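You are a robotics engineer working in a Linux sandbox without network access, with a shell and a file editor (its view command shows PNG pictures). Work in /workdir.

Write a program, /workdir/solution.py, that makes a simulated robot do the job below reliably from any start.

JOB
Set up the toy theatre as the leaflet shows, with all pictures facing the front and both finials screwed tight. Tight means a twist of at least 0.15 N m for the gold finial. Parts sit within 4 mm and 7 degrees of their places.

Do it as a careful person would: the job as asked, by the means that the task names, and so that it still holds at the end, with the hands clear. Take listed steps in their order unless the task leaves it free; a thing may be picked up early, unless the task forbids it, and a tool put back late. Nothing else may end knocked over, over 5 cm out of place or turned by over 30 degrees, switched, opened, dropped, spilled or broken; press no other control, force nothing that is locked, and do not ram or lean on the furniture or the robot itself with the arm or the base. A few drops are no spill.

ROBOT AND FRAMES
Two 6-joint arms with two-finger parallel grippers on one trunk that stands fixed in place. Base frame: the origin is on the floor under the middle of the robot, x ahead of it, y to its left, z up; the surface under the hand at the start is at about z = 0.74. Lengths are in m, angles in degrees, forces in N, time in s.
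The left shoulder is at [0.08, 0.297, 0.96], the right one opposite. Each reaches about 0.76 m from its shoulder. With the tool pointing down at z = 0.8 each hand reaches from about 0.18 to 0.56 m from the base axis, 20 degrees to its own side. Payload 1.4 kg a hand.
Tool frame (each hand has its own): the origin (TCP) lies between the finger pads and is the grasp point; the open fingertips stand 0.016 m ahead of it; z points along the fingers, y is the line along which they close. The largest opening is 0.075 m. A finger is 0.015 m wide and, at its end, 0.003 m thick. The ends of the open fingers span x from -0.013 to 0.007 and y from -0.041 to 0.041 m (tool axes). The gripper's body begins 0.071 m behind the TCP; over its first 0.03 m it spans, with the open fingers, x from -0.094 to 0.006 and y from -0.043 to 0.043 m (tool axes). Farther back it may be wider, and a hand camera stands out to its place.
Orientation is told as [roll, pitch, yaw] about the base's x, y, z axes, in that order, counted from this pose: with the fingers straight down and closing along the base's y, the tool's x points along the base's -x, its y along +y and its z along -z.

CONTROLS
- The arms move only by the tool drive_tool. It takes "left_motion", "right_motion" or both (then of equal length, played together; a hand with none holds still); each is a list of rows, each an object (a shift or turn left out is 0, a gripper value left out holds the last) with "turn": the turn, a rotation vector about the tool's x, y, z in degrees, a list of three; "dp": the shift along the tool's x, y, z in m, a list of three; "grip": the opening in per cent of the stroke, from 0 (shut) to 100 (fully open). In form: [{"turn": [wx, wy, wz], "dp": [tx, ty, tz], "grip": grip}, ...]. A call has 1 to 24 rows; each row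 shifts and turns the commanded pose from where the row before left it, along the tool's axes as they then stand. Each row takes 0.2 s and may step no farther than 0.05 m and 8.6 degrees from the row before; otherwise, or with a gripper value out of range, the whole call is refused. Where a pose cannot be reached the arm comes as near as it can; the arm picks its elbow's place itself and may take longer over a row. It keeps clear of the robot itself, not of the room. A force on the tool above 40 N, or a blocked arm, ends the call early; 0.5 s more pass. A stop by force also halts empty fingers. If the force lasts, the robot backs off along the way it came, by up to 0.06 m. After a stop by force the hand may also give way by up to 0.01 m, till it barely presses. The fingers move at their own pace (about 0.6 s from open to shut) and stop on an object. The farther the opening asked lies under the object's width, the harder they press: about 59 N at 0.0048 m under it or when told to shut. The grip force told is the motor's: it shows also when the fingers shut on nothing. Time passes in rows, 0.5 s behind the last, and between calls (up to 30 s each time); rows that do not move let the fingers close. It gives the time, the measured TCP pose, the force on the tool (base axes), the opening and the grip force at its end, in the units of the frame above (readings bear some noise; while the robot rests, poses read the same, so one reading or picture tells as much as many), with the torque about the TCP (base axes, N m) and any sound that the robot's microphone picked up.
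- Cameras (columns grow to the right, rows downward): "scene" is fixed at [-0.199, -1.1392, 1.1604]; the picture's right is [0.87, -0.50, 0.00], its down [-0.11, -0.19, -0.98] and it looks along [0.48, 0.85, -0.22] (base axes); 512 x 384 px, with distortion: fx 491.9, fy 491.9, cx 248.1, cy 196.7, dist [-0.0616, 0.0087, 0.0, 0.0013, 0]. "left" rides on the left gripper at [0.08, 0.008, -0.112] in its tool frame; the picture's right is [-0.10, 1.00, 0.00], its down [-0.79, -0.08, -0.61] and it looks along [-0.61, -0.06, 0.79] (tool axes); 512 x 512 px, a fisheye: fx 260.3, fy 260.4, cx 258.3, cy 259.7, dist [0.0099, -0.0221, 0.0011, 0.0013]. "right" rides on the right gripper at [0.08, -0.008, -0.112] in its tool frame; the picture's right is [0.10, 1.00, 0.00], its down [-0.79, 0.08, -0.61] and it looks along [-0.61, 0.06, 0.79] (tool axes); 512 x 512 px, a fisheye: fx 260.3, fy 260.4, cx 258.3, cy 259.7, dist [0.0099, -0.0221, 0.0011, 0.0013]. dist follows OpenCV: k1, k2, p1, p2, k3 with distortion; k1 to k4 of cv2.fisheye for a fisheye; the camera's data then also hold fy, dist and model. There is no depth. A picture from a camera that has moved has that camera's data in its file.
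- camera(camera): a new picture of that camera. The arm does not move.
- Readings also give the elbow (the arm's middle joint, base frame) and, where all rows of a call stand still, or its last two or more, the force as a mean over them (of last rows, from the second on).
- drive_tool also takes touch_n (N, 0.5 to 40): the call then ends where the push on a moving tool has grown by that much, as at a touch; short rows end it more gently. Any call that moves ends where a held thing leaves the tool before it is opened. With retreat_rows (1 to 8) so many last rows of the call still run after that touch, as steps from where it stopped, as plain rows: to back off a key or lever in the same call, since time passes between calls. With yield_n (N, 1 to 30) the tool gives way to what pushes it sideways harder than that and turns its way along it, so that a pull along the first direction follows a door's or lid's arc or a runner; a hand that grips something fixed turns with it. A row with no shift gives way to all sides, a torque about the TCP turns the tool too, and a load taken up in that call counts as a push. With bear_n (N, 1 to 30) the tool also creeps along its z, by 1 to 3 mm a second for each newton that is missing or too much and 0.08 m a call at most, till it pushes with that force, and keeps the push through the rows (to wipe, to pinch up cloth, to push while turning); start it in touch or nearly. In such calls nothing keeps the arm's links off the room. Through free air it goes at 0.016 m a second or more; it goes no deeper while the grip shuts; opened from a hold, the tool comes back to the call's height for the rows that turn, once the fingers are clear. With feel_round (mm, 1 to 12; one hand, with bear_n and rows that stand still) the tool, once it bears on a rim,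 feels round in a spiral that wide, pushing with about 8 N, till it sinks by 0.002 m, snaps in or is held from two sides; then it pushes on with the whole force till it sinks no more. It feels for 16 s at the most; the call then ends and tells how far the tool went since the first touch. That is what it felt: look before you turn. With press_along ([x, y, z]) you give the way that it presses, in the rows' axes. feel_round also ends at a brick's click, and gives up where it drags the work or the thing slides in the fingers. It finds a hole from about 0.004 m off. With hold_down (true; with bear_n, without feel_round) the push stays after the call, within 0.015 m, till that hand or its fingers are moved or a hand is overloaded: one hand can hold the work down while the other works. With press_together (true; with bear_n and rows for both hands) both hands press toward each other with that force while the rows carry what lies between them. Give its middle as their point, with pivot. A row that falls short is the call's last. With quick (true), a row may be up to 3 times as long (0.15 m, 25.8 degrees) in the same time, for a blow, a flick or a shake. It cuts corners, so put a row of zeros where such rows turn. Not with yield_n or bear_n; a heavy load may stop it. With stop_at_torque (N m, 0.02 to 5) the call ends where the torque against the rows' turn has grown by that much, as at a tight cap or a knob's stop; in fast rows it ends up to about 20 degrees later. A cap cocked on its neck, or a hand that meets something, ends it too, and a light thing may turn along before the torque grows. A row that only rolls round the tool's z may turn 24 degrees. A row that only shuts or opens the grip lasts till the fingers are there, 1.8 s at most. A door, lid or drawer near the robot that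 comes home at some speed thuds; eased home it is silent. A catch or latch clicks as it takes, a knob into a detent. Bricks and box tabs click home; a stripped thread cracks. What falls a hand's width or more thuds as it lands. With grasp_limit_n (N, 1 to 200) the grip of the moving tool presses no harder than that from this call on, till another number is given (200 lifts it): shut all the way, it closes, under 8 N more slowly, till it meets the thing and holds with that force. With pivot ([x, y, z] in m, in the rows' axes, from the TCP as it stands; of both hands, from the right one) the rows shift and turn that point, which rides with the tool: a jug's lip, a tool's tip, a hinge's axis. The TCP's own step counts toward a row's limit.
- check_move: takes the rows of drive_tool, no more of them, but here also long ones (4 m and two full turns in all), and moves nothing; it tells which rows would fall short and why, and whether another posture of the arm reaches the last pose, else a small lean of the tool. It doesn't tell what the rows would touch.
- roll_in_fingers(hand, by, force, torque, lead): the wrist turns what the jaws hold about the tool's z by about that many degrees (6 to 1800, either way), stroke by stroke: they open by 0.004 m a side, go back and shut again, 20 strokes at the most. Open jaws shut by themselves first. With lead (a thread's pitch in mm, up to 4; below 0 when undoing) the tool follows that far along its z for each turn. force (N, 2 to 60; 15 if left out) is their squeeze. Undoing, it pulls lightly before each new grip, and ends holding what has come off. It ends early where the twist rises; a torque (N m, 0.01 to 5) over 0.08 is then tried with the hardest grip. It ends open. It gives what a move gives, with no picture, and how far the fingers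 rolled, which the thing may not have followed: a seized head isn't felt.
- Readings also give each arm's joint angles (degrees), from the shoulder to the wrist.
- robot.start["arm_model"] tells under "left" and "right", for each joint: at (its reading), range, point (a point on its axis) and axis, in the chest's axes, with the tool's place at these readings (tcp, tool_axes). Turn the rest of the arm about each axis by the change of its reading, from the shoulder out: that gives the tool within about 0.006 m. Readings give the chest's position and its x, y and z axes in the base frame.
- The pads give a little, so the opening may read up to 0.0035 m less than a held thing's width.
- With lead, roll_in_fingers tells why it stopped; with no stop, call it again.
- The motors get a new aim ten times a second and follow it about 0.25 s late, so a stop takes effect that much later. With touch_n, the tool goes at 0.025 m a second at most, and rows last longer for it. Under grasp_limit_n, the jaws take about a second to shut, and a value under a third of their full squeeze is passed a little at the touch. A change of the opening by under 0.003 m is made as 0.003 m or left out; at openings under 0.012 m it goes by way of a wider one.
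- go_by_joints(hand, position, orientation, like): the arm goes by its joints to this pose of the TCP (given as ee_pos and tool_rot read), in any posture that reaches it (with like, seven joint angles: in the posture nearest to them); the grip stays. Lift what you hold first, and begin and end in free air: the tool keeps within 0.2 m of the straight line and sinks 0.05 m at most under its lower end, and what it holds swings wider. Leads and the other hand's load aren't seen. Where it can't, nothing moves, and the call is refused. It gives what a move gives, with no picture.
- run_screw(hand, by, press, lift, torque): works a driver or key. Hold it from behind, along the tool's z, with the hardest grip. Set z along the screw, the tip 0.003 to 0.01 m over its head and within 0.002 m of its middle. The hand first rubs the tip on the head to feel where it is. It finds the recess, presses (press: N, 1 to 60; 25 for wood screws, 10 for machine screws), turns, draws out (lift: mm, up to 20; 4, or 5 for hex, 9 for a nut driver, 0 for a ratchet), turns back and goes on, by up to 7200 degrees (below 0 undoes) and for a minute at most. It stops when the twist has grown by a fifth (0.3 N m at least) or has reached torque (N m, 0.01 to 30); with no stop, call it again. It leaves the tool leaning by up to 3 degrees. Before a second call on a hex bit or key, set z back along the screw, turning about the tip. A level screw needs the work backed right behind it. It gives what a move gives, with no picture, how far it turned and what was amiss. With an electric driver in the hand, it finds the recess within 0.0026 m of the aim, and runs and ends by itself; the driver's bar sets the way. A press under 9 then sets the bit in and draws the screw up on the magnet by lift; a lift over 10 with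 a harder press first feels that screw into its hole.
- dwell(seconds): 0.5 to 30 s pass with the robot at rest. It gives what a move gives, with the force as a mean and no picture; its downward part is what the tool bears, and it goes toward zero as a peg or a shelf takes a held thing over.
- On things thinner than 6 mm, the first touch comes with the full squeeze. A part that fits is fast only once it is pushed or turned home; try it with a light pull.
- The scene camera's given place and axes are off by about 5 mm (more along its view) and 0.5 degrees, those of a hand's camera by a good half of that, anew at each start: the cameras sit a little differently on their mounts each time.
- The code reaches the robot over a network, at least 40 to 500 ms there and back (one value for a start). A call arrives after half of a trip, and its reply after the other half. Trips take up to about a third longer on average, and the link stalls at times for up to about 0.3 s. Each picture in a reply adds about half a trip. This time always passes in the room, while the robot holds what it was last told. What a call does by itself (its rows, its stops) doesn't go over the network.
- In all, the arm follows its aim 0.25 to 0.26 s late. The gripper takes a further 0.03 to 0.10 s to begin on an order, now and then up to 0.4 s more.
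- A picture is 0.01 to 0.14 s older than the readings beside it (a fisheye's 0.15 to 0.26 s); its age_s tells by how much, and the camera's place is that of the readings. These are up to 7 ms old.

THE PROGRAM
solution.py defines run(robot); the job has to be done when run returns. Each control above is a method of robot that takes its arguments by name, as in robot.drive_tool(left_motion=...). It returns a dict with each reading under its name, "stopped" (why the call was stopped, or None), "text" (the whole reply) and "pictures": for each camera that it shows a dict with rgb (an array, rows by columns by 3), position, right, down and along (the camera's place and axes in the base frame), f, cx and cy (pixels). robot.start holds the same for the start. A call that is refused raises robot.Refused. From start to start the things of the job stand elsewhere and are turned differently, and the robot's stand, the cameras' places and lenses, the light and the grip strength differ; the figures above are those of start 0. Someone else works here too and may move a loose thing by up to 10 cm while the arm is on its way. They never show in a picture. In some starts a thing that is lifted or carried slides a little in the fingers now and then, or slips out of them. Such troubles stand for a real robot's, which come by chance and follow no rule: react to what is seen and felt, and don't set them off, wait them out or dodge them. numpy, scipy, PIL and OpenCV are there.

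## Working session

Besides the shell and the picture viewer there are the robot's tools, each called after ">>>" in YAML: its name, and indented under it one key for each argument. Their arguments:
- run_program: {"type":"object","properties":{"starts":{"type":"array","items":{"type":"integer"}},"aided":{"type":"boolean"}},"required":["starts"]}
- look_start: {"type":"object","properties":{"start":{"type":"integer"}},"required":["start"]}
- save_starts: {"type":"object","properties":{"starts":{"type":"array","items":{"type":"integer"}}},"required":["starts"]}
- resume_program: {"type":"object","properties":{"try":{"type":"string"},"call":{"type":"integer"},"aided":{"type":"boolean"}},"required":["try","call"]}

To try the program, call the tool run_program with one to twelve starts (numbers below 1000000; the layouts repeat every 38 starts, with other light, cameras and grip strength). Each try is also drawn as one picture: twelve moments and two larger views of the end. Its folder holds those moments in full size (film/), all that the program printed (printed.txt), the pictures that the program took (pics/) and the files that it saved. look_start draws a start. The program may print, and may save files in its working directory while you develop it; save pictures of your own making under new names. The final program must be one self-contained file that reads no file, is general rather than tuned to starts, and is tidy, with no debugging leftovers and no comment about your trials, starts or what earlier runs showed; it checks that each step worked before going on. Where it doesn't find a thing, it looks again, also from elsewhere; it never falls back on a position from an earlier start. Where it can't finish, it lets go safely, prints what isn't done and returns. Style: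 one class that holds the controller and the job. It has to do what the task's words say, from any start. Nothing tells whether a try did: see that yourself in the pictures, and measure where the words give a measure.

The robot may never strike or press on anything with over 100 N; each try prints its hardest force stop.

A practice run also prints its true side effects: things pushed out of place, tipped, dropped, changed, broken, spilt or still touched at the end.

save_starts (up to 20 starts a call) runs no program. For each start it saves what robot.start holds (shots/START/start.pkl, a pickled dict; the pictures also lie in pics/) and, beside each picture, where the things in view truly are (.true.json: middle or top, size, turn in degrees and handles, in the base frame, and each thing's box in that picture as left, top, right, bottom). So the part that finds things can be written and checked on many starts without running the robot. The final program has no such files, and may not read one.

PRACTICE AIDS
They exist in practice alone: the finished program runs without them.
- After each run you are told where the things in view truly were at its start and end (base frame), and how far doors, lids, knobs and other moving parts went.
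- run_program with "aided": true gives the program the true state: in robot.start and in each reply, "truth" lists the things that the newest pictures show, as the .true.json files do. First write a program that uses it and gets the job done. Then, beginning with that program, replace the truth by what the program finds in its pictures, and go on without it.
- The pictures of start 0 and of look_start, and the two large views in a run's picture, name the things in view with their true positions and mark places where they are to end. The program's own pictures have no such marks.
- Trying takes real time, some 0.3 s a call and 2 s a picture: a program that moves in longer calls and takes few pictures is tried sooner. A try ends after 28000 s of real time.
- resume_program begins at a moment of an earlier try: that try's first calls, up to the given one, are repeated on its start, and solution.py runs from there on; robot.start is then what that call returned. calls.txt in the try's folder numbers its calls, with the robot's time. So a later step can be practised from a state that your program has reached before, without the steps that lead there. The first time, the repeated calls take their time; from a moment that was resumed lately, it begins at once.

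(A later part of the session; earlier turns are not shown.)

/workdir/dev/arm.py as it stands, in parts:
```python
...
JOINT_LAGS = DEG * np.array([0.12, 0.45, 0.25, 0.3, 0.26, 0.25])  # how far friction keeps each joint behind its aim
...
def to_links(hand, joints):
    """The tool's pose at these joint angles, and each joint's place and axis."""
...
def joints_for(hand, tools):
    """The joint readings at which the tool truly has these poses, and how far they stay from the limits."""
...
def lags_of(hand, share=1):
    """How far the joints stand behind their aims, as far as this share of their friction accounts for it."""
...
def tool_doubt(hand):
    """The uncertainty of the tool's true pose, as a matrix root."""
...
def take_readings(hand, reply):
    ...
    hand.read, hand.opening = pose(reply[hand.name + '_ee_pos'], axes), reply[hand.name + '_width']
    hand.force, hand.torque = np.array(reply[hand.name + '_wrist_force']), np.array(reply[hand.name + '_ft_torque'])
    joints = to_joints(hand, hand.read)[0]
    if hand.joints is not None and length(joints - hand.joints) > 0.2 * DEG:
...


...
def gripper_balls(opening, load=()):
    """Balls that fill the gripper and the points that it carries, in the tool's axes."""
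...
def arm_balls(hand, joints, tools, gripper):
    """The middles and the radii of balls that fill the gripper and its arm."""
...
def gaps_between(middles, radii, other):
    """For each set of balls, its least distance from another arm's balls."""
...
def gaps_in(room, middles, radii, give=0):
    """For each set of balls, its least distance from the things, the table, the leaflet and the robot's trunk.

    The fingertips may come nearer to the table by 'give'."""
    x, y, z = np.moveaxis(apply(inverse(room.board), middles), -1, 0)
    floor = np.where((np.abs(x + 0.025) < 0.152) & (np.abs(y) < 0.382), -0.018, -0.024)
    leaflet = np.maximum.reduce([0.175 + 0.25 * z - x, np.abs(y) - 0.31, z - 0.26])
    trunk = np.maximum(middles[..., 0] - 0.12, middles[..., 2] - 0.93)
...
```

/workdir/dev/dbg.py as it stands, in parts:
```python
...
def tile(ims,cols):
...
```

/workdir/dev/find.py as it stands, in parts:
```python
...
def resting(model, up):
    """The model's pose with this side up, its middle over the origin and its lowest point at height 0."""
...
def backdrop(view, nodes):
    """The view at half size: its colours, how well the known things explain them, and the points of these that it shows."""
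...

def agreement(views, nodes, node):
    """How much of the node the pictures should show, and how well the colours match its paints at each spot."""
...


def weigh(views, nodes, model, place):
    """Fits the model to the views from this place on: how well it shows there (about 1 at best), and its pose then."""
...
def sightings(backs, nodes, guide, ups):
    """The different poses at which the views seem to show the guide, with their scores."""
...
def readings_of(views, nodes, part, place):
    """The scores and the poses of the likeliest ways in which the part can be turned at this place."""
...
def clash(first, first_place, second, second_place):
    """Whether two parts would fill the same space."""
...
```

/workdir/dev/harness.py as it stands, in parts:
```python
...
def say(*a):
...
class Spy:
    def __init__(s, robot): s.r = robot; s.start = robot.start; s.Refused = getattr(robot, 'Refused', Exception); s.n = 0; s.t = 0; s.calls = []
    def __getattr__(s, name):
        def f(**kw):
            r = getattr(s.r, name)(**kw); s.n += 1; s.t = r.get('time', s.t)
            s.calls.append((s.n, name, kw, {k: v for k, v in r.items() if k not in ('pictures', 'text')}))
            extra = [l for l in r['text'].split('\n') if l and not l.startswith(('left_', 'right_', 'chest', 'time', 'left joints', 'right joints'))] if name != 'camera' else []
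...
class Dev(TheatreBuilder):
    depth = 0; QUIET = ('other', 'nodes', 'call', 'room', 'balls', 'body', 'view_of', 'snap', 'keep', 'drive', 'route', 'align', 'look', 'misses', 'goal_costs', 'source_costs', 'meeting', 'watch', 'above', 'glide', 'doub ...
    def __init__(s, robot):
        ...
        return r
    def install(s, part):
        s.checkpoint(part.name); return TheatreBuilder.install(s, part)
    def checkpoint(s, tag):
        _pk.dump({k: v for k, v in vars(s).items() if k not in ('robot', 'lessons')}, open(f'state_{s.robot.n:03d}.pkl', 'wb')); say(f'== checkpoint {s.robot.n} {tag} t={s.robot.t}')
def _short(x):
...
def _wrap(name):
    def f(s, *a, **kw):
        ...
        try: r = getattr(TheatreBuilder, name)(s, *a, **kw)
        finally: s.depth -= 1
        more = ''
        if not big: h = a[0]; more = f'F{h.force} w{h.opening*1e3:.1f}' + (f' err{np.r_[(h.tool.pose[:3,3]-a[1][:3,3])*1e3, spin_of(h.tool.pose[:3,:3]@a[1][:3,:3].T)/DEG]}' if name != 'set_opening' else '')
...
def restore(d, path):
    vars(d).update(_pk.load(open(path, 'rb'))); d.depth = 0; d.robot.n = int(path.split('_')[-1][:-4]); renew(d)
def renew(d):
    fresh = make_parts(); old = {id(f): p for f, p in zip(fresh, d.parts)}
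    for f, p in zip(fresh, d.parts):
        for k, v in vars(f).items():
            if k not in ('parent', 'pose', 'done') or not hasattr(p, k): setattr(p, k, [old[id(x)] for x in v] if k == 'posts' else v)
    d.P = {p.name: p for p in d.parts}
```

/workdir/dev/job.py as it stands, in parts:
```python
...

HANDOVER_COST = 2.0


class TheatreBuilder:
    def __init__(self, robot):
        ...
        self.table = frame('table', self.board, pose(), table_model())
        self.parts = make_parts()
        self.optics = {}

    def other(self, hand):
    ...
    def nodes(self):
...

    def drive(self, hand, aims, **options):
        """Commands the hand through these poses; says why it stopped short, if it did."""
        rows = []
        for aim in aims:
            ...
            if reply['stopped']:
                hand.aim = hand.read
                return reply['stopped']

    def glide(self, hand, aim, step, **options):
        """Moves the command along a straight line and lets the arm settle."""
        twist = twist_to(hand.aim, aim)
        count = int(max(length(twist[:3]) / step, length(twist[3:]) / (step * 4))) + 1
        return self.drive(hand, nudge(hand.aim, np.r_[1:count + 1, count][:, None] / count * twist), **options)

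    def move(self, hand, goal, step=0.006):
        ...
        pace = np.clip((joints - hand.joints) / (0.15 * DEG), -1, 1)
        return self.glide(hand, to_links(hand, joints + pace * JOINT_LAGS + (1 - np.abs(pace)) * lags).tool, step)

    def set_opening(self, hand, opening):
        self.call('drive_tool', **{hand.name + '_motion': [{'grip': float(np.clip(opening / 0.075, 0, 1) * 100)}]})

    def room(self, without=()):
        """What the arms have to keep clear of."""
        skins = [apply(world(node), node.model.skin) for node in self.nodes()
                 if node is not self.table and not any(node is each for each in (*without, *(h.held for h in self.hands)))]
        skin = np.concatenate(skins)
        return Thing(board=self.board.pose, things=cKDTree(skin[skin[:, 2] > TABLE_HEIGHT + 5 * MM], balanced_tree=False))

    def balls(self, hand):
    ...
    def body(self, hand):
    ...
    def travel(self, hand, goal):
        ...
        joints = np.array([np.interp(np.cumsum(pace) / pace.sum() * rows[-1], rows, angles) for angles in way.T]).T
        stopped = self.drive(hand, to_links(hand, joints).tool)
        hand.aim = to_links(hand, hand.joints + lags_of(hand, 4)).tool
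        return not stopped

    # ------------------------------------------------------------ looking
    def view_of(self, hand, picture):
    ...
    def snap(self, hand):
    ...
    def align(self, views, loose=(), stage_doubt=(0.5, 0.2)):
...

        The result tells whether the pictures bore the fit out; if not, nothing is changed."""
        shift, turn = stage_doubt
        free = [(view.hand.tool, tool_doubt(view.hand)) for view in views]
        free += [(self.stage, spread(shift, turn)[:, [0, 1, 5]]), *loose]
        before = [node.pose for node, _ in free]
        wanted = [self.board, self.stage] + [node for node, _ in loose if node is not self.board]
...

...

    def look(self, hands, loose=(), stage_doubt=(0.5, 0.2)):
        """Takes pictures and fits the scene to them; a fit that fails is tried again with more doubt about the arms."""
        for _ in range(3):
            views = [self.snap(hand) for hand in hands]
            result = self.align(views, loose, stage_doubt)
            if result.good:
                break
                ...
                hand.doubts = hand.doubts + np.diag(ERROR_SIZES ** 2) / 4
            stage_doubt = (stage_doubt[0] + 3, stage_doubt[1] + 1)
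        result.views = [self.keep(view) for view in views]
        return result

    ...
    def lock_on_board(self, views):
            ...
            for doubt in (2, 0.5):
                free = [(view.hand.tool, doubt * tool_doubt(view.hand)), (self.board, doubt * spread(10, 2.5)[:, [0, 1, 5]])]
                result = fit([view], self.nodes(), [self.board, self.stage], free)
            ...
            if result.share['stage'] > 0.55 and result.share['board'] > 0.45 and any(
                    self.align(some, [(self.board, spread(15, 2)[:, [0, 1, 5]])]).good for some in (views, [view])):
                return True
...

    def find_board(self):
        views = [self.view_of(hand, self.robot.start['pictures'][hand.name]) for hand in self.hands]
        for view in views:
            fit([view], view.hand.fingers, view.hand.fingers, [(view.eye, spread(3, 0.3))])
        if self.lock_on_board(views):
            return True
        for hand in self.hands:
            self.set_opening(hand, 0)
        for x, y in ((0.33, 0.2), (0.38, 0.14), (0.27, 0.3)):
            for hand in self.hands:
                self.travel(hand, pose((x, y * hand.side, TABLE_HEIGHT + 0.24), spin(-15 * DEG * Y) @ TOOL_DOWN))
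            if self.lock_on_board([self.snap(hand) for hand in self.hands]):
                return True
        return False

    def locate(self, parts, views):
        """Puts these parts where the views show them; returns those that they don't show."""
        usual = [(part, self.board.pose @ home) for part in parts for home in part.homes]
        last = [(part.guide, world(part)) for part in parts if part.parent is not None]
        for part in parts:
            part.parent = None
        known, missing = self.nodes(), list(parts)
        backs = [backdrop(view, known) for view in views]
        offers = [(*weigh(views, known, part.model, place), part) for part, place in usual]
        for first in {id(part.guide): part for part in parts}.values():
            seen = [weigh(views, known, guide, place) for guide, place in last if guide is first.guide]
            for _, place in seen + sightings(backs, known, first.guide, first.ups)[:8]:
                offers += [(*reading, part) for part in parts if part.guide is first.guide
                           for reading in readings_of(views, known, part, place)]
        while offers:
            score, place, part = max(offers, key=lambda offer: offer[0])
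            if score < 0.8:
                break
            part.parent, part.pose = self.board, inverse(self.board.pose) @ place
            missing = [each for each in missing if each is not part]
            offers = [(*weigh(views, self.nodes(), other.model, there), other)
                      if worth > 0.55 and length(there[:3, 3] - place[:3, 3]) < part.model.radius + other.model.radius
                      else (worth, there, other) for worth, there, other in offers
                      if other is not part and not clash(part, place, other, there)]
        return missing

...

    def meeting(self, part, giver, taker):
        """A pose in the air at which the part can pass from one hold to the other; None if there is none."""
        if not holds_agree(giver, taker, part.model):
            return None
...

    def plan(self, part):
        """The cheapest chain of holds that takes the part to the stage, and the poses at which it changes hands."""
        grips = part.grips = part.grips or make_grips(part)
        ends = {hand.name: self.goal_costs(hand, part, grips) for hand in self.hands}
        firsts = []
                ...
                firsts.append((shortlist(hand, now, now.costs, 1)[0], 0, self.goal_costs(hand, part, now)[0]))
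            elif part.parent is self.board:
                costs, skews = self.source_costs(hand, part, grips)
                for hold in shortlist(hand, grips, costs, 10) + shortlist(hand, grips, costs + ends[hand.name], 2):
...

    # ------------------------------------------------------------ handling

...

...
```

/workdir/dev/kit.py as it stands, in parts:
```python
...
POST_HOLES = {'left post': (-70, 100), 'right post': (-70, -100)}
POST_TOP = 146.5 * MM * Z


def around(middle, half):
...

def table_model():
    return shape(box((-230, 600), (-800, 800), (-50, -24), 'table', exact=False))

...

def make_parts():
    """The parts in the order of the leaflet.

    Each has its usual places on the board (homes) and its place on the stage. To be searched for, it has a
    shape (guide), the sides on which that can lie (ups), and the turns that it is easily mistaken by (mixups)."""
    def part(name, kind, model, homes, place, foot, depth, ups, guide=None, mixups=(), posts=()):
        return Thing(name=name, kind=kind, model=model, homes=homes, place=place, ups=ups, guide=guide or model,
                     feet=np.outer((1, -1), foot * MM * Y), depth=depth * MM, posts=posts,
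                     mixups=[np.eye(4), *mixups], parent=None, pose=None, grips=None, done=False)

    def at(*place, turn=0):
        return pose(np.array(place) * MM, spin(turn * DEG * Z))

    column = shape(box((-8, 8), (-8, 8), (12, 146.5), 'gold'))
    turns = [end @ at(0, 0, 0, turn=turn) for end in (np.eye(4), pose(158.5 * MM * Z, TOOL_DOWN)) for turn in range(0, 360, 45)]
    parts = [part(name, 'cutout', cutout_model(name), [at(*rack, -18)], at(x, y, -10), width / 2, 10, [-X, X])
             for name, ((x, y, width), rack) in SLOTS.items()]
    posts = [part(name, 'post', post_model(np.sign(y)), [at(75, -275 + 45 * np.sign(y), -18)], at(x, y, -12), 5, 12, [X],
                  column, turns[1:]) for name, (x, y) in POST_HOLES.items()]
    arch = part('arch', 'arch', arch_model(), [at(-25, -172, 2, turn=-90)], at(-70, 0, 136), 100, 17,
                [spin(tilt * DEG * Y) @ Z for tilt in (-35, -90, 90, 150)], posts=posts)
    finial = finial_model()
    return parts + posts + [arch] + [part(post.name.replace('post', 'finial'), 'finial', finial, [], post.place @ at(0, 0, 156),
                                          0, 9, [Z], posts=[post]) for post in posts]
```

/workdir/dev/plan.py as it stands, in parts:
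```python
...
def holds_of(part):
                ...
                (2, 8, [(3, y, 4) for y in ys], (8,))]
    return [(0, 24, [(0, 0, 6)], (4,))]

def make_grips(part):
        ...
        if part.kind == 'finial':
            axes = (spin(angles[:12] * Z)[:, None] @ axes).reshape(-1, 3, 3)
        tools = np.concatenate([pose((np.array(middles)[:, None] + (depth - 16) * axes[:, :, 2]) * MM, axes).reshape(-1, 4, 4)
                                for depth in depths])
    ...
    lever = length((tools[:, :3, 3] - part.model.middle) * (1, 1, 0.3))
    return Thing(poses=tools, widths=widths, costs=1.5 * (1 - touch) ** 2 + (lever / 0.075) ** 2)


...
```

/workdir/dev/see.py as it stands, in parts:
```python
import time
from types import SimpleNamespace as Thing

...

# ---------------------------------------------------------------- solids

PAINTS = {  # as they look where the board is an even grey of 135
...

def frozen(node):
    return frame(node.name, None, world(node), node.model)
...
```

```bash
cd /workdir && cp -r dev dev_ctx7_backup && python - <<'E'
import re
def sub(path, old, new):
    s=open(path).read(); assert s.count(old)==1,(path,old,s.count(old)); open(path,'w').write(s.replace(old,new))
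sub('dev/see.py','import time\n','from contextlib import contextmanager, suppress\n')
sub('dev/see.py','''def frozen(node):''','''@contextmanager
def supposing(*changes):
    """Lets nodes stand elsewhere for a while; each change is a node, its parent and its pose."""
    before = [(node, node.parent, node.pose) for node, _, _ in changes]
    for node, parent, place in changes:
        node.parent, node.pose = parent, place
    yield
    for node, parent, place in before:
        node.parent, node.pose = parent, place


def frozen(node):''')
sub('dev/see.py','''# ---------------------------------------------------------------- solids
''','''def spread_flat(shift, turn):
    """The same for a thing that can only slide on a level top."""
    return spread(shift, turn)[:, [0, 1, 5]]


# ---------------------------------------------------------------- solids
''')
sub('dev/arm.py','''    The fingertips may come nearer to the table by 'give'."""
    x, y, z = np.moveaxis(apply(inverse(room.board), middles), -1, 0)
    floor = np.where((np.abs(x + 0.025) < 0.152) & (np.abs(y) < 0.382), -0.018, -0.024)
''','''    The fingertips may come nearer to the table by 'give'. The bulky parts keep higher beside the board,
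    where other things may lie."""
    on_board = over_board(apply(inverse(room.board), middles), -2 * MM)
    x, y, z = np.moveaxis(apply(inverse(room.table), middles), -1, 0)
    floor = np.where(on_board, -0.018, -0.024 + 0.045 * (np.abs(y) > 0.41) * (radii > 0.0135))
''')
sub('dev/arm.py','''    hand.force, hand.torque = np.array(reply[hand.name + '_wrist_force']), np.array(reply[hand.name + '_ft_torque'])
''','''    hand.squeeze, hand.twist = reply[hand.name + '_grip_force'], reply[hand.name + '_ft_torque'][2]
''')
sub('dev/kit.py','''def table_model():''','''def over_board(points, margin):
    """Which points, given in the board's axes, lie this far within its outline."""
    return (np.abs(points[..., :2] - (-0.025, 0)) < np.array([0.15, 0.38]) - margin).all(-1)


def table_model():''')
sub('dev/kit.py','''POST_TOP = 146.5 * MM * Z
''','''POST_TOP = 146.5 * MM * Z
HANDLE_Y = 374 * MM
''')
s=open('dev/kit.py').read(); i=s.index('def make_parts():')
open('dev/kit.py','w').write(s[:i]+'''def make_parts():
    """The parts in the order of the leaflet.

    Each has its usual places on the board (homes), its place on the stage, how deep it goes in there, and the
    sides that can be up when it is put aside (rests). To be searched for, it has a shape (guide), the sides of
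    that which can be up, and the turns that it is easily mistaken by (mixups)."""
    def part(name, kind, model, homes, place, foot, depth, rests, ups, guide=None, mixups=(), posts=()):
        return Thing(name=name, kind=kind, model=model, homes=homes, place=place, depth=depth * MM, posts=posts,
                     feet=np.outer((1, -1), foot * MM * Y), rests=rests, ups=ups, guide=guide or model,
                     mixups=[np.eye(4), *mixups], parent=None, pose=None, grips=None, done=False)

    def at(*place, turn=0):
        return pose(np.array(place) * MM, spin(turn * DEG * Z))

    column = shape(box((-8, 8), (-8, 8), (12, 146.5), 'gold'))
    turns = [end @ at(0, 0, 0, turn=turn) for end in (np.eye(4), pose(158.5 * MM * Z, TOOL_DOWN)) for turn in range(0, 360, 45)]
    cutouts = [part(name, 'cutout', cutout_model(name), [at(*rack, -18)], at(x, y, -10), width / 2, 10, [-X, X], [-X, X])
               for name, ((x, y, width), rack) in SLOTS.items()]
    posts = [part(name, 'post', post_model(np.sign(y)), [at(75, -275 + 45 * np.sign(y), -18)], at(x, y, -12), 5, 12,
                  [X, -X, -np.sign(y) * Y], [X], column, turns[1:]) for name, (x, y) in POST_HOLES.items()]
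    leanings = [spin(tilt * DEG * Y) @ Z for tilt in (-35, -90, 90, 150)]
    arch = part('arch', 'arch', arch_model(), [at(-25, -172, 2, turn=-90)], at(-70, 0, 136), 100, 17, leanings[:1], leanings,
                posts=posts)
    finial = finial_model()
    finials = [part(post.name.replace('post', 'finial'), 'finial', finial, [], post.place @ at(0, 0, 156), 0, 9, [Z], [Z, X],
                    posts=[post]) for post in posts[::-1]]
    return cutouts + posts + [arch] + finials
''')
sub('dev/plan.py',"return [(0, 24, [(0, 0, 6)], (4,))]","return [(0, 24, [(0, 0, 7.5)], (3.5,))]")
sub('dev/plan.py','''            axes = (spin(angles[:12] * Z)[:, None] @ axes).reshape(-1, 3, 3)
''','''            axes = (spin(angles[:12] * Z)[:, None] @ axes[axes[:, 2, 2] < -0.45]).reshape(-1, 3, 3)
''')
sub('dev/plan.py','''    return Thing(poses=tools, widths=widths, costs=1.5 * (1 - touch) ** 2 + (lever / 0.075) ** 2)
''','''    on_curtain_edge = (part.kind == 'post') & (widths > 0.02)
    return Thing(poses=tools, widths=widths, costs=1.5 * (1 - touch) ** 2 + (lever / 0.075) ** 2 + 1.5 * on_curtain_edge)


def handle_grips(hand):
    """The poses of the tool, in the board's axes, in which it can hold the handle on its side."""
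    tilts = np.tile((0, -15, -30), 3)[:, None] * DEG
    axes = spin(tilts * Y) @ TOOL_DOWN
    middles = np.repeat([(x, HANDLE_Y * hand.side, -0.008) for x in (-0.07, -0.03, 0.01)], 3, 0)
    return Thing(poses=pose(middles - 0.013 * axes[:, :, 2], axes), widths=np.full(9, 0.0105), costs=-tilts[:, 0])
''')
E
grep -n "force\|torque" dev/job.py dev/harness.py | head; grep -h "!" runs/027_start8/log.txt runs/019_start23/log.txt | sort | uniq -c | sort -rn | head -8; python - <<'E'
import pickle
L,C=pickle.load(open('/workdir/runs/028_start8/record.pkl','rb'))
print(C[3][3].keys()); print(C[3][3])
E
```

```text
dev/harness.py:51:        if _tb.extract_stack()[-2].name != 'move': say('  ' * s.depth + f'#{s.robot.n} glide', d * 1e3, 'went', (hand.read - r0)[:3, 3] * 1e3, 'lead', (hand.aim - hand.read)[:3, 3] * 1e3, 'F', hand.force)
dev/harness.py:70:        if not big: h = a[0]; more = f'F{h.force} w{h.opening*1e3:.1f}' + (f' err{np.r_[(h.tool.pose[:3,3]-a[1][:3,3])*1e3, spin_of(h.tool.pose[:3,:3]@a[1][:3,:3].T)/DEG]}' if name != 'set_opening' else '')
      1    #467 drive_tool ! stopped in row 16 (right hand): the torque grew by the amount asked; the commanded pose is now the measured one ['stopped in row 16 (right hand): the torque grew by the amount asked; the commanded pose is now the measured one']
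      1    #270 drive_tool ! stopped in row 7 (right hand): the held thing left the tool; the commanded pose is now the measured one ['stopped in row 7 (right hand): the held thing left the tool; the commanded pose is now the measured one']
dict_keys(['stopped', 'time', 'left_ee_pos', 'left_tool_rot', 'left_wrist_force', 'left_mean force', 'left_ft_torque', 'left_width', 'left_grip_force', 'left_joint angles', 'left_elbow', 'right_ee_pos', 'right_tool_rot', 'right_wrist_force', 'right_mean force', 'right_ft_torque', 'right_width', 'right_grip_force', 'right_joint angles', 'right_elbow', 'chest position', 'chest axes'])
{'stopped': None, 'time': 754.2, 'left_ee_pos': [0.317, -0.0176, 1.0307], 'left_tool_rot': [-32.6, -51.9, -43.2], 'left_wrist_force': [0.6, -0.5, 0.1], 'left_mean force': [0.55, -0.15, 0.51], 'left_ft_torque': [0.04, 0.0, 0.02], 'left_width': 0.0, 'left_grip_force': 39.7, 'left_joint angles': [37.2, -0.8, 0.0, 110.0, 21.6, 52.7, -4.7], 'left_elbow': [0.0729, 0.2901, 1.2239], 'right_ee_pos': [0.3981, -0.1832, 0.9276], 'right_tool_rot': [2.6, 3.1, 1.9], 'right_wrist_force': [0.7, 1.0, -0.1], 'right_mean force': [0.81, 0.27, 0.66], 'right_ft_torque': [-0.03, 0.07, 0.02], 'right_width': 0.0223, 'right_grip_force': 51.1, 'right_joint angles': [15.9, 31.6, 0.0, 76.6, 74.2, 86.8, 14.0], 'right_elbow': [0.212, -0.2571, 1.185], 'chest position': [-0.0, 0.0, 0.96], 'chest axes': [[1.0, 0.0, 0.0], [0.0, 1.0, 0.0], [0.0, 0.0, 1.0]]}
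```

```bash
cd /workdir && python - <<'E'
def sub(path, old, new, n=1):
    s=open(path).read(); assert s.count(old)==n,(path,old,s.count(old)); open(path,'w').write(s.replace(old,new))
J='dev/job.py'
sub(J,'''HANDOVER_COST = 2.0
''','''DETOUR_COST = 2.0  # of a handover, and at least of any other extra move
FAIR_COST = 9.0  # a dearer plan is worth rearranging things for
FIRM_TWIST, ENOUGH_TWIST = 0.27, 0.18  # N m on a finial
FINIAL_OPENING = 0.036
SURVEYS = (  # stretches of the board and the table round it (x, y in mm): where things usually lie, then the rest
    (((-190, 60), (-420, -160)), ((-20, 190), (-420, -160)), ((-200, 150), (-200, 100))),
    (((-200, 30), (-200, 150)), ((-200, 150), (120, 420)), ((-150, 200), (-520, -300))),
    (((60, 200), (-200, 200)), ((-200, 150), (-420, -100)), ((-200, 150), (0, 350))),
)
''')
sub(J,'HANDOVER_COST','DETOUR_COST',2)
sub(J,'''        self.parts = make_parts()
''','''        self.parts = make_parts()
        self.setbacks = (RuntimeError, robot.Refused)
''')
sub(J,'''    def drive(self, hand, aims, **options):
        """Commands the hand through these poses; says why it stopped short, if it did."""
''','''    def drive(self, hand, aims, **options):
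        """Commands the hand through these poses; says whether it stopped short, which only an option may make it do."""
''')
sub(J,'''                hand.aim = hand.read
                return reply['stopped']

    def glide(self, hand, aim, step, **options):''','''                hand.aim = hand.read
                if not options:
                    raise RuntimeError(reply['stopped'])
                return True
        return False

    def glide(self, hand, aim, step):''')
sub(J,'''        return self.drive(hand, nudge(hand.aim, np.r_[1:count + 1, count][:, None] / count * twist), **options)
''','''        self.drive(hand, nudge(hand.aim, np.r_[1:count + 1, count][:, None] / count * twist))
''')
sub(J,'''        return self.glide(hand, to_links(hand, joints + pace * JOINT_LAGS + (1 - np.abs(pace)) * lags).tool, step)
''','''        self.glide(hand, to_links(hand, joints + pace * JOINT_LAGS + (1 - np.abs(pace)) * lags).tool, step)

    def sweep(self, hand, tools, **options):
        """Moves the tool through true poses that lie close together; says whether it stopped short."""
        joints = joints_for(hand, tools)[0]
        pace = np.clip(np.diff(joints, axis=0, prepend=hand.joints[None]) / (0.15 * DEG), -1, 1)
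        aims = to_links(hand, joints + pace * JOINT_LAGS).tool
        return self.drive(hand, [*aims, aims[-1], aims[-1]], **options)
''')
sub(J,'''        skins = [apply(world(node), node.model.skin) for node in self.nodes()
                 if node is not self.table and not any(node is each for each in (*without, *(h.held for h in self.hands)))]
        skin = np.concatenate(skins)
        return Thing(board=self.board.pose, things=cKDTree(skin[skin[:, 2] > TABLE_HEIGHT + 5 * MM], balanced_tree=False))
''','''        skin = np.concatenate([apply(world(node), node.model.skin) for node in self.nodes()
                               if node not in (self.table, self.left.held, self.right.held, *without)])
        return Thing(board=self.board.pose, table=world(self.table),
                     things=cKDTree(skin[skin[:, 2] > TABLE_HEIGHT + 5 * MM], balanced_tree=False))
''')
sub(J,'''        stopped = self.drive(hand, to_links(hand, joints).tool)
        hand.aim = to_links(hand, hand.joints + lags_of(hand, 4)).tool
        return not stopped
''','''        self.drive(hand, to_links(hand, joints).tool)
        hand.aim = to_links(hand, hand.joints + lags_of(hand, 4)).tool
        return True
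''')
sub(J,'''        shift, turn = stage_doubt
        free = [(view.hand.tool, tool_doubt(view.hand)) for view in views]
        free += [(self.stage, spread(shift, turn)[:, [0, 1, 5]]), *loose]
''','''        free = [(view.hand.tool, tool_doubt(view.hand)) for view in views] + [(self.stage, spread_flat(*stage_doubt)), *loose]
''')
sub(J,"spread(10, 2.5)[:, [0, 1, 5]]","spread_flat(10, 2.5)")
sub(J,"spread(15, 2)[:, [0, 1, 5]]","spread_flat(15, 2)")
sub(J,'''    def look(self, hands, loose=(), stage_doubt=(0.5, 0.2)):
        """Takes pictures and fits the scene to them; a fit that fails is tried again with more doubt about the arms."""
        for _ in range(3):
            views = [self.snap(hand) for hand in hands]
            result = self.align(views, loose, stage_doubt)
''','''    def look(self, hands, loose=()):
        """Takes pictures and fits the scene to them; a fit that fails is tried again with more doubt."""
        for stage_doubt in ((0.5, 0.2), (3.5, 1.2), (8, 3)):
            views = [self.snap(hand) for hand in hands]
            result = self.align(views, loose, stage_doubt)
''')
sub(J,'''            stage_doubt = (stage_doubt[0] + 3, stage_doubt[1] + 1)
''','')
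s=open(J).read()
a=s.index('    def find_board(self):'); b=s.index('    def meeting(self')
c=s.index('    # ------------------------------------------------------------ handling')
middle=s[b:c]
middle=middle.replace('''        if not holds_agree(giver, taker, part.model):''','''        if part.kind == 'finial' or not holds_agree(giver, taker, part.model):''')
middle=middle.replace('''        grips = part.grips = part.grips or make_grips(part)
''','''        grips = part.grips
''').replace('''            elif part.parent is self.board:
''','''            elif part is not self.other(hand).held:
''')
head='''    def find_board(self):
        """Finds the board in the first pictures, or else in new ones; the table stays where it is from then on."""
        views = [self.view_of(hand, self.robot.start['pictures'][hand.name]) for hand in self.hands]
        for view in views:
            fit([view], view.hand.fingers, view.hand.fingers, [(view.eye, spread(3, 0.3))])
        if not self.lock_on_board(views):
            self.seek_board()
        self.table.parent, self.table.pose = None, self.board.pose

    def seek_board(self):
        for x, y in ((0.33, 0.2), (0.38, 0.14), (0.27, 0.3)):
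            for hand in self.hands:
                self.shut_idle(hand)
                self.travel(hand, pose((x, y * hand.side, TABLE_HEIGHT + 0.26), spin(-15 * DEG * Y) @ TOOL_DOWN))
            if self.lock_on_board([self.snap(hand) for hand in self.hands]):
                return
        raise RuntimeError("the board with the stage isn't found")

    def locate(self, parts, views):
        """Puts these parts where the views show them; returns those that they don't show."""
        usual = [(part, self.board.pose @ home) for part in parts for home in part.homes]
        last = [(part.guide, world(part)) for part in parts if part.parent is not None]
        for part in parts:
            part.parent = None
        known, missing = self.nodes(), list(parts)
        backs = [backdrop(view, known) for view in views]
        offers = [(*weigh(views, known, part.model, place), part) for part, place in usual]
        for first in {id(part.guide): part for part in parts}.values():
            seen = [weigh(views, known, guide, place) for guide, place in last if guide is first.guide]
            for _, place in seen + sightings(backs, known, first.guide, first.ups)[:8]:
                offers += [(*reading, part) for part in parts if part.guide is first.guide
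                           for reading in readings_of(views, known, part, place)]
        while offers:
            score, place, part = max(offers, key=lambda offer: offer[0])
            if score < 0.8:
                break
            if part.kind == 'finial' and place[2, 2] > 0.9:
                place = pose(place[:3, 3])
            part.parent = self.board if over_board(apply(inverse(self.board.pose) @ place, part.model.middle), 0) else self.table
            part.pose = inverse(part.parent.pose) @ place
            missing.remove(part)
            offers = [(*weigh(views, self.nodes(), other.model, there), other)
                      if worth > 0.55 and length(there[:3, 3] - place[:3, 3]) < part.model.radius + other.model.radius
                      else (worth, there, other) for worth, there, other in offers
                      if other is not part and not clash(part, place, other, there)]
        return missing

    def scan(self, xs, ys, apart):
        """A view of this stretch of the board (mm) from another side than the views 'apart'; or none."""
        points = apply(self.board.pose, np.mgrid[xs[0]:xs[1]:5j, ys[0]:ys[1]:5j, -15:0:1j].reshape(3, -1).T * MM)
        for hand in sorted(self.hands, key=lambda hand: (hand.held is not None, hand.side * (-100 - np.mean(ys)))):
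            self.shut_idle(hand)
            if self.aim(hand, points, 0.3, 65 * DEG, [view.eye.pose[:3, 3] for view in apart]):
                result = self.look([hand])
                return result.views if result.good else []
        return []

    def search(self, parts, near=()):
        """Finds these parts: it looks round the points 'near', and at more and more of the table."""
        views = []
        first = [(around(x, 110), around(y, 110)) for x, y, _ in apply(inverse(self.board.pose), np.reshape(near, (-1, 3))) / MM]
        for stretches in ((*first, *SURVEYS[0]), (*first, *SURVEYS[1]), SURVEYS[2]):
            for xs, ys in stretches:
                views += self.scan(xs, ys, views)
            if not views:
                self.seek_board()
                continue
            parts = self.locate(parts, views)
            if not parts:
                break

    def scattered(self):
        """The parts that are still to be installed and don't stand in racks."""
        return [part for part in self.parts if part.kind != 'cutout' and not part.done]

    # ------------------------------------------------------------ choosing holds

    def target(self, part):
        """The part's place on the stage; for a part that goes on posts, as these stand."""
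        stage = world(self.stage)
        posts = [post for post in part.posts if post.parent is self.stage]
        strays = np.array([apply(post.pose, POST_TOP) - apply(post.place, POST_TOP) for post in posts] or [0 * Z])
        return stage @ shifted(part.place, strays.mean(0) * (1, 1, 0)) @ turned((strays[-1, 0] - strays[0, 0]) / 0.2 * Z)

    def stroke(self, hand, part, grip):
        """The longest clockwise turn, in steps, through which the hand can take the finial on its stud with this grip."""
        turns = turned(-np.arange(0, 720, 6)[:, None] * DEG * Z)
        tools = self.target(part) @ turns @ grip
        joints, spare = joints_for(hand, tools)
        free = (spare > 4 * DEG) & (joints_for(hand, shifted(tools, 0.025 * Z))[1] > 2 * DEG)
        balls = arm_balls(hand, joints[free], tools[free], gripper_balls(FINIAL_OPENING))
        free[free] = gaps_in(self.room([part]), *balls, 4 * MM) > 1.5 * MM
        runs = ndimage.label(free)[0]
        return turns[free & (runs == np.bincount(runs, free).argmax())]

    def goal_costs(self, hand, part, grips):
        place = self.target(part)
        slants = np.arccos(np.clip(-(place @ grips.poses)[:, 2, 2], -1, 1))
        if part.kind != 'finial':
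            return grip_costs(hand, part, grips, place, self.room([part]), 4.5 * MM) + (slants / (50 * DEG)) ** 2
        _, firsts, kinds = np.unique(np.round(grips.poses[:, 2, :3], 2), return_index=True, return_inverse=True, axis=0)
        steps = np.array([len(self.stroke(hand, part, grip)) for grip in grips.poses[firsts]])[kinds.ravel()]
        return np.where((steps > 12) & (slants < 50 * DEG), grips.costs + 50 / (steps + 1) + (slants / (25 * DEG)) ** 2, np.inf)

    def source_costs(self, hand, part, grips):
        """What each grip costs where the part lies, and its skew: a loose post rolls into line as the fingers shut."""
        loose = part.kind == 'post' and world(part)[2, 2] < 0.8
        angles = np.array([0, -12, 12, -24, 24] if loose else [0]) * DEG
        skews, room = turned(angles[:, None] * Z), self.room([part])
        costs = np.array([grip_costs(hand, part, grips, world(part), room, 7 * MM, skew) + (angle / (18 * DEG)) ** 2
                          for skew, angle in zip(skews, angles)])
        return costs.min(0), skews[costs.argmin(0)]

'''
tail='''    def outlook(self, part):
        """What the part will cost to install once the parts before it stand on the stage."""
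        with supposing(*[(each, self.stage, each.place) for each in self.parts[:self.parts.index(part)]
                         if each.parent is not self.stage and not each.kind == part.kind == 'finial']):
            return self.plan(part)[0]

    def free_spots(self, part, ups):
        """Poses in which the part can rest on the board, clear of other things; those near its place come first."""
        spots = pose(self.chance.uniform((-0.17, -0.36, -0.018), (0.12, 0.36, -0.018), (9000, 3)),
                     spin(self.chance.integers(12, size=(9000, 1)) * 30 * DEG * Z))
        spots = spots @ np.resize([resting(part.model, up) for up in ups], spots.shape)
        skins = apply(spots, part.model.skin[thin_out(part.model.skin, 0.01)])
        inside = over_board(skins, 5 * MM).all(1)
        gaps = self.room([part]).things.query(apply(self.board.pose, skins[inside]), distance_upper_bound=0.1)[0].min(1)
        spots = spots[inside][gaps > 9 * MM]
        spots = spots[np.argsort(length(spots[:, :2, 3] - part.place[:2, 3]) - 6 * np.minimum(gaps[gaps > 9 * MM], 0.035))]
        sides = spots[:, :3, 0] * (part.kind != 'finial')
        return self.board.pose @ spots[thin_out(np.c_[spots[:, :2, 3] / 0.04, sides], 1)]

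    def shelf(self, part):
        """The best way to put the part aside: what that and installing it from there cost, the hold and the spot."""
        offers, room, spots = [], self.room([part]), self.free_spots(part, part.rests)[:60]
        for hand in self.hands:
            takes, skews = self.source_costs(hand, part, part.grips)
            some = np.argsort(takes)[:min(400, np.isfinite(takes).sum())]
            grips = Thing(poses=part.grips.poses[some], widths=part.grips.widths[some], costs=takes[some])
            for spot in spots if len(some) else ():
                costs = grip_costs(hand, part, grips, spot, room, 7 * MM)
                if costs.min() < np.inf:
                    hold = shortlist(hand, grips, costs, 1)[0]
                    hold.skew = skews[some[hold.index]]
                    offers.append((costs.min() + 10 * length(spot[:2, 3] - self.target(part)[:2, 3]), costs.min(), hold, spot))
        ways = []
        for _, cost, hold, spot in sorted(offers, key=lambda offer: offer[0])[:12]:
            with supposing((part, self.board, inverse(self.board.pose) @ spot)):
                ways.append((cost + self.outlook(part), hold, spot))
            if sum(way[0] < np.inf for way in ways) == 4:
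                break
        return min(ways, key=lambda way: way[0], default=(np.inf, None, None))

    def swung(self, hand, pull):
        """The board's pose once this hand has pulled its handle so far: it swings about the other handle."""
        pivot = pose(-hand.side * HANDLE_Y * Y)
        return self.board.pose @ pivot @ turned(hand.side * pull / (2 * HANDLE_Y) * Z) @ inverse(pivot)

    def pulled(self, hand):
        """How much nearer to the robot the handle on this side is than it was at first."""
        return -apply(inverse(self.table.pose) @ self.board.pose, hand.side * HANDLE_Y * Y)[0]

    # ------------------------------------------------------------ handling

    def shut_idle(self, hand):
        if hand.held is None and hand.opening > 2 * MM:
            self.set_opening(hand, 0)

    def park(self, hand):
        return any(self.travel(hand, pose((x, y * hand.side, TABLE_HEIGHT + z), TOOL_DOWN))
                   for x, y, z in ((0.27, 0.36, 0.23), (0.22, 0.45, 0.2)))

    def reach(self, hand, goal):
        """Takes the tool to a true pose; the other hand makes way if it has to."""
        other = self.other(hand)
        there = arm_balls(hand, joints_for(hand, goal[None])[0], goal[None], self.balls(hand))
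        if other.held is None and gaps_between(*there, self.body(other))[0] < 0.04:
            self.park(other)
        if not (self.travel(hand, goal) or other.held is None and self.park(other) and self.travel(hand, goal)):
            raise RuntimeError(f'the {hand.name} hand finds no free way')

    def standoff(self, hand, goal, way):
        """How far the tool has to go from this pose in this direction to be clear of everything."""
        distances = np.arange(0.03, 0.125, 0.01)
        tools = shifted(goal, distances[:, None] * way)
        joints, spare = joints_for(hand, tools)
        gaps = gaps_in(self.room(), *arm_balls(hand, joints, tools, self.balls(hand)))
        return distances[np.argmax(np.cumprod((spare > 2 * DEG) & (gaps > 0)) * np.minimum(gaps, 0.018) - 0.02 * distances)]

    def withdraw(self, hand):
        """Takes the hand straight out from between things: upward with its load, else backward."""
        way = Z if hand.held else way_out(hand.tool.pose)
        self.move(hand, shifted(hand.tool.pose, self.standoff(hand, hand.tool.pose, way) * way))

    def doubt(self, part, hands, scale):
        """How far the part may be from where it was last seen."""
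        upright = world(part)[2, 2] > 0.98
        if part in (self.left.held, self.right.held):
            slip = scale * (1 if any(part is not hand.held for hand in hands) else 0.15)
            tips = 0.2 * scale if part.kind == 'finial' else (0.8, 2.5 * slip, 0.8)
            return spread_about(part, (1.5 * slip, 0.4, 1.5 * slip), tips, world(part.parent))
        if part.kind == 'finial' and upright:
            return spread_about(part, 1.5 * scale, 0.2)
        if part.kind in ('cutout', 'post') and upright:
            return spread_about(part, 0.5 * scale, scale * np.array([1.5 if part.kind == 'post' else 0.4, 2, 0.7]), world(part))
        return spread_about(part, 1.5 * scale, 2 * scale)

    def watch(self, part, hands, scale=1):
        """Looks at the part and brings its pose up to date; if it doesn't show there, it looks again round about."""
        before = part.pose
        for doubt in (scale, 6):
            posts = [(post, self.doubt(post, hands, 0.5)) for post in part.posts if post.parent is self.stage]
            result = self.look(hands, [(part, self.doubt(part, hands, doubt)), *posts])
            if result.good and shows(result, part):
                return result
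            part.pose = before
        raise RuntimeError(f"the {part.name} isn't seen where it should be")

    def squeeze(self, hand, width, name):
        """Shuts the hand on a thing of this width."""
        self.set_opening(hand, 0)
        hand.width = width
        if abs(hand.opening - width + MM) > 2.5 * MM + 0.1 * width:
            raise RuntimeError(f'the fingers missed the {name}')

    def close_in(self, part, hold, grip, way, start, hands):
        """Brings the open hand from this distance to its hold on the part, looking as it goes, and takes the part."""
        def short_of(distance):
            goal = world(part) @ grip
            return shifted(goal, distance * way(goal))

        hand = hold.hand
        self.reach(hand, short_of(start))
        for distance in (*np.arange(start - 0.02, 0.012, -0.025), 0):
            self.watch(part, hands)
            self.move(hand, short_of(distance))
        self.watch(part, hands)
        if length(hand.tool.pose[:3, 3] - short_of(0)[:3, 3]) > 2 * MM:
            self.move(hand, short_of(0))
        self.squeeze(hand, hold.width, part.name)
        slide = twist_to(hold.pose, inverse(world(part)) @ hand.tool.pose) * (1, 0, 1, 0, 1, 0)
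        part.parent, part.pose, hand.held = hand.tool, inverse(nudge(hold.pose, slide)), part

    def take(self, part, hold):
        hand, goal = hold.hand, world(part) @ hold.skew @ hold.pose
        self.set_opening(hand, hold.width + 14 * MM)
        self.close_in(part, hold, hold.skew @ hold.pose, way_out, self.standoff(hand, goal, way_out(goal)), [hand])

    def hand_over(self, part, giver, hold):
        self.reach(giver, hold.meeting @ inverse(part.pose))
        self.set_opening(hold.hand, hold.width + 0.02)
        self.close_in(part, hold, hold.pose, lambda tool: -tool[:3, 2], 0.05, self.hands)
        giver.held = None
        self.set_opening(giver, giver.width + 0.02)
        self.move(giver, giver.tool.pose @ pose(-0.05 * Z))

    def let_go(self, hand, parent):
        attach(hand.held, parent)
        hand.held = None
        self.set_opening(hand, hand.width + 9 * MM)

    def set_down(self, hand, spot):
        """Puts the hand's load down on the board in this pose."""
        part = hand.held
        goal = spot @ inverse(part.pose)
        self.reach(hand, shifted(goal, self.standoff(hand, goal, Z) * Z))
        for height in (0.015, -1.5 * MM):
            self.watch(part, [hand])
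            self.move(hand, shifted(spot, height * Z) @ inverse(part.pose), 0.004)
        self.let_go(hand, self.board)
        part.pose = inverse(self.board.pose) @ spot
        self.withdraw(hand)

    def shelve(self, part, limit=np.inf):
        """Puts the part aside if it costs less than this limit to install it that way; says whether it did."""
        cost, hold, spot = self.shelf(part)
        if cost < limit:
            self.take(part, hold)
            self.withdraw(hold.hand)
            self.set_down(hold.hand, spot)
        return cost < limit

    def handle_hold(self, hand, pull):
        """The best hold on the board's handle for this pull, and its cost."""
        grips, costs = handle_grips(hand), 0
        for place in (self.board.pose, self.swung(hand, 1.15 * pull)):
            with supposing((self.board, None, place)):
                costs = costs + grip_costs(hand, self.board, grips, place, self.room([self.board]), 0.008)
        return costs.min(), Thing(pose=grips.poses[costs.argmin()], width=grips.widths[0])

    def drag_board(self, hand, pull):
        """Swings one end of the board toward the robot, or back, by its handle."""
        cost, hold = self.handle_hold(hand, pull)
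        if cost == np.inf:
            raise RuntimeError(f"the {hand.name} hand can't take the board by its handle")
        goal, sliding = self.pulled(hand) + pull, [(self.board, spread_flat(3, 0.6))]
        self.set_opening(hand, hold.width + 0.016)
        grip = self.board.pose @ hold.pose
        way = way_out(grip)
        self.reach(hand, shifted(grip, self.standoff(hand, grip, way) * way))
        for distance in (0.025, 0):
            self.look([hand])
            self.move(hand, shifted(grip, distance * way))
        self.squeeze(hand, hold.width, "board's handle")
        for _ in range(24):
            step = np.clip(goal - self.pulled(hand), -0.02, 0.02)
            if abs(step) < 6 * MM or length(hand.aim[:3, 3] - hand.read[:3, 3]) > 0.07:
                break
            self.glide(hand, self.swung(hand, step) @ inverse(self.board.pose) @ hand.aim, 0.003)
            self.board.pose = self.swung(hand, (hold.pose - inverse(self.board.pose) @ hand.tool.pose)[0, 3])
            self.look([hand], sliding)
        self.move(hand, self.board.pose @ hold.pose, 0.003)
        self.set_opening(hand, hold.width + 0.016)
        self.withdraw(hand)
        self.look(self.face_stage(60 * DEG), sliding)
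        if abs(goal - self.pulled(hand)) > 0.025:
            raise RuntimeError("the board doesn't follow the hand")

    def face_stage(self, elevation):
        """Points the hands' cameras at the stage and what stands on it; returns the hands that see it."""
        points = np.concatenate([apply(world(node), node.model.skin[::150]) for node in self.nodes()
                                 if self.stage in (node, node.parent)])
        hands = []
        for hand in self.hands:
            self.shut_idle(hand)
            if self.aim(hand, points, 0.26, elevation, [world(each.eye)[:3, 3] for each in hands]):
                hands.append(hand)
        return hands or self.hands

    def pull_board(self, hand, pull):
        """Brings the board nearer; what its front edge would push off the table is put aside first."""
        for part in self.scattered():
            if part.parent is not None:
                skin = apply(inverse(self.board.pose) @ world(part), part.model.skin)
                low = skin[(skin[:, 2] < -0.021) & (skin[:, 0] < -0.17)]
                if (pull * (hand.side * low[:, 1] + HANDLE_Y) / (2 * HANDLE_Y) > 0.012).any():
                    self.shelve(part)
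        self.drag_board(hand, pull)
        self.search(self.scattered())

    def return_board(self):
        for hand in self.hands:
            if self.pulled(hand) > 0.025:
                self.drag_board(hand, -self.pulled(hand))

    def make_way(self, part, cost):
        """Rearranges things if the part then costs clearly less to install; says whether it did."""
        if part.kind != 'cutout' and self.shelve(part, cost - DETOUR_COST):
            return True
        for other in self.scattered():
            if other is not part and other.parent in (self.board, self.table):
                with supposing((other, None, other.pose)):
                    easier = self.plan(part)[0] < cost - 2 * DETOUR_COST
                if easier and self.shelve(other):
                    return True
        offers = [(cost, None, 0)]
        for hand in self.hands:
            for pull in (0.06, 0.11, 0.16):
                if sum(map(self.pulled, self.hands)) + pull < 0.24:
                    with supposing((self.board, None, self.swung(hand, pull))):
                        then = self.plan(part)[0]
                    offers.append((then + DETOUR_COST + 15 * pull + 0.3 * self.handle_hold(hand, pull)[0], hand, pull))
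        _, hand, pull = min(offers, key=lambda offer: offer[0])
        if hand:
            self.pull_board(hand, pull)
        return hand is not None

    # ------------------------------------------------------------ fitting parts

    def misses(self, part):
        """How far the part's feet are from their places, in the stage's axes."""
        return (apply(world(part), part.feet) - apply(self.target(part), part.feet)) @ world(self.stage)[:3, :3]

    def engaged(self, part):
        """Whether the part has entered its opening, or taken its studs."""
        misses = self.misses(part)
        return misses[:, 2].max() < part.depth - 1.5 * MM and length(misses[:, :2]).max() < 6 * MM

    def seated(self, part):
        turn = spin_of((inverse(self.target(part)) @ world(part))[:3, :3]) * (1, 1, part.kind != 'finial')
        return length(self.misses(part)).max() < 3 * MM and length(turn) < 6 * DEG

    def above(self, part, height):
        """The pose of the tool that holds the part at this height over its place."""
        return shifted(self.target(part), height * Z) @ inverse(part.pose)

    def stand_by(self, part, hand, tools):
        """Sends the other hand to watch the part's place, clear of these poses of the tool; returns the hands that see it."""
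        watcher = self.other(hand)
        middles, radii = arm_balls(hand, joints_for(hand, tools)[0], tools, self.balls(hand))
        points = np.r_[apply(self.target(part), part.feet) + part.depth * Z, apply(world(part), part.model.skin[::200])]
        self.shut_idle(watcher)
        if self.aim(watcher, points, 0.19, 35 * DEG, [world(hand.eye)[:3, 3]], [(each[None], radii) for each in middles]):
            return [hand, watcher]
        self.park(watcher)
        return [hand]

    def peck(self, part, hand, hands):
        """Sets the part lightly on its opening till it sinks in, learning from each miss and trying round about."""
        bias, axes = np.zeros(3), world(self.stage)[:3, :3]
        for attempt in range(16):
            self.move(hand, self.above(part, part.depth + 7 * MM), 0.004)
            if part.posts or attempt % 4 == 0:
                self.watch(part, hands)
            stray = 0.55 * MM * np.sqrt(max(attempt - 2, 0)) * spin(2.4 * attempt * Z) @ X
            self.move(hand, shifted(self.above(part, part.depth - 3.5 * MM), axes @ (bias + stray)), 0.002)
            self.watch(part, hands)
            if self.engaged(part):
                return
            bias = 0.8 * bias - 0.5 * np.clip(self.misses(part).mean(0) * (1, 1, 0) - stray, -2 * MM, 2 * MM)
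        raise RuntimeError(f"the {part.name} doesn't go in")

    def insert(self, part, hand):
        """Carries the part to its place and starts it there; returns the hands that see it."""
        turns = np.eye(4)[None]
        if part.kind == 'finial':
            turns = self.stroke(hand, part, inverse(part.pose))
            if len(turns) == 0:
                raise RuntimeError(f"the {hand.name} hand can't turn the {part.name}")
            start = inverse(turns[len(turns) // 4])
            part.pose, turns = part.pose @ start, turns[::4] @ start
        goal = self.above(part, part.depth)
        self.reach(hand, shifted(goal, self.standoff(hand, goal, Z) * Z))
        self.watch(part, [hand])
        hands = self.stand_by(part, hand, self.target(part) @ turns @ inverse(part.pose))
        self.watch(part, hands, 2)
        for height in np.arange(self.misses(part)[:, 2].min() - 0.022, part.depth + 0.013, -0.022):
            self.move(hand, self.above(part, height))
            self.watch(part, hands)
        self.peck(part, hand, hands)
        return hands

    def press_home(self, part, hand, hands):
        for press in (4, 8, 14):
            self.move(hand, self.above(part, -press * MM), 0.002)
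            self.watch(part, hands)
            if self.misses(part)[:, 2].max() < 1.2 * MM:
                break
        self.move(hand, self.above(part, 0), 0.002)
        self.let_go(hand, self.stage)

    def tighten(self, part, hand, tools):
        """Turns the finial through these poses, step by step, till it resists firmly; says whether it does."""
        def twist_at(tool):
            self.sweep(hand, tool[None])
            return hand.twist

        frictions = ndimage.median_filter([twist_at(tool) for tool in tools[1:]], 3, mode='mirror')
        self.sweep(hand, tools[::-1])
        self.squeeze(hand, hand.width, part.name)
        twists = []
        for tool, friction in zip(tools[1:], frictions):
            twists.append(twist_at(tool) - friction)
            if twists[-1] > FIRM_TWIST or np.sum(np.array(twists) > ENOUGH_TWIST) == 4:
                return True
        return False

    def screw(self, part, hand, hands):
        """Runs the finial that the hand holds on its stud down, stroke by stroke, and tightens it."""
        grip = inverse(part.pose)
        turns = self.stroke(hand, part, grip)
        tools = shifted(self.target(part), self.misses(part)[0, 2] * Z) @ turns @ grip
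        step = length(twist_to(hand.tool.pose, tools)[:, 3:]).argmin()
        resists = self.sweep(hand, tools[step:], stop_at_torque=0.12)
        attach(part, self.stage)
        hand.held = None
        for stroke in range(800 // len(turns)):
            self.set_opening(hand, FINIAL_OPENING)
            step = length(twist_to(hand.tool.pose, tools)[:, 3:]).argmin()
            self.sweep(hand, tools[step::-1])
            if resists or stroke % 2 == 0:
                self.watch(part, hands)
            tools = self.target(part) @ turns @ grip
            if not resists:
                self.squeeze(hand, hand.width, part.name)
                resists = self.sweep(hand, tools[1:], stop_at_torque=0.12)
            elif self.tighten(part, hand, tools[:11]):
                self.set_opening(hand, FINIAL_OPENING)
                return
            else:
                resists = False
        raise RuntimeError(f"the {part.name} doesn't get tight")

    # ------------------------------------------------------------ the job

    def install(self, part):
        """Takes the part from wherever it is to its place, and checks that it sits there."""
        if part.parent is None:
            raise RuntimeError(f"the {part.name} isn't found")
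        held = part in (self.left.held, self.right.held)
        if held or part.kind == 'finial' or not self.seated(part):
            threaded = part.kind == 'finial' and not held and self.engaged(part)
            cost, holds = self.plan(part)
            for _ in range(3):
                if cost < FAIR_COST or held or threaded or not self.make_way(part, cost):
                    break
                cost, holds = self.plan(part)
            if not holds:
                if held:
                    self.put_away(part)
                raise RuntimeError(f'no hand can take the {part.name} to its place')
            hand = holds[-1].hand
            if not held:
                self.take(part, holds[0])
            if threaded:
                self.park(self.other(hand))
                hands = [hand]
            else:
                if not held:
                    self.withdraw(holds[0].hand)
                for giver, taker in zip(holds, holds[1:]):
                    self.hand_over(part, giver.hand, taker)
                hands = self.insert(part, hand)
            (self.screw if part.kind == 'finial' else self.press_home)(part, hand, hands)
            self.withdraw(hand)
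            self.watch(part, hands)
            if not self.seated(part):
                raise RuntimeError(f"the {part.name} doesn't sit right")
        attach(part, self.stage)
        part.done = True

    def put_away(self, part):
        """Sets the held part down on a free spot, on a side that it rests on if the hand can manage that."""
        hand = self.left if part is self.left.held else self.right
        grip = Thing(poses=inverse(part.pose)[None], widths=np.array([hand.width]), costs=np.zeros(1))
        room = self.room()
        for ups in (part.rests, [world(part)[2, :3]]):
            for spot in self.free_spots(part, ups):
                if grip_costs(hand, part, grip, spot, room, 4.5 * MM)[0] < np.inf:
                    return self.set_down(hand, spot)

    def recover(self, part):
        """Frees the hands after a setback and finds the loose parts again."""
        near = [apply(world(each), each.model.middle) for each in {id(each): each for each in (part, self.left.held, self.right.held)
                                                                   if each and each.parent}.values()]
        for hand in self.hands:
            if hand.held and hand.opening < hand.width / 2:
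                hand.held.parent, hand.held = None, None
            if hand.held and hand.held.kind == 'finial' and self.engaged(hand.held):
                self.let_go(hand, self.stage)
            elif not hand.held and hand.squeeze > 5:
                self.set_opening(hand, hand.opening + 9 * MM)
        for hand in sorted(self.hands, key=lambda hand: hand.held is not None):
            self.withdraw(hand)
        loose = [each for each in self.parts if each is part or each in self.scattered()]
        self.search([each for each in loose if each not in (self.left.held, self.right.held)], near)

    def persist(self, action, *part):
        """Does a step of the job, recovering from setbacks a few times."""
        for attempt in range(5):
            try:
                if attempt:
                    self.recover(*part or [None])
                return action(*part)
            except self.setbacks as setback:
                print('setback:', setback)
        raise RuntimeError('giving up')

    def clear_stage(self):
        """Puts aside what lies on the stage, or will be out of reach once the scenery stands."""
        for part in self.scattered():
            if part.parent is not None:
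                x, y, z = apply(inverse(world(self.stage)) @ world(part), part.model.skin).T
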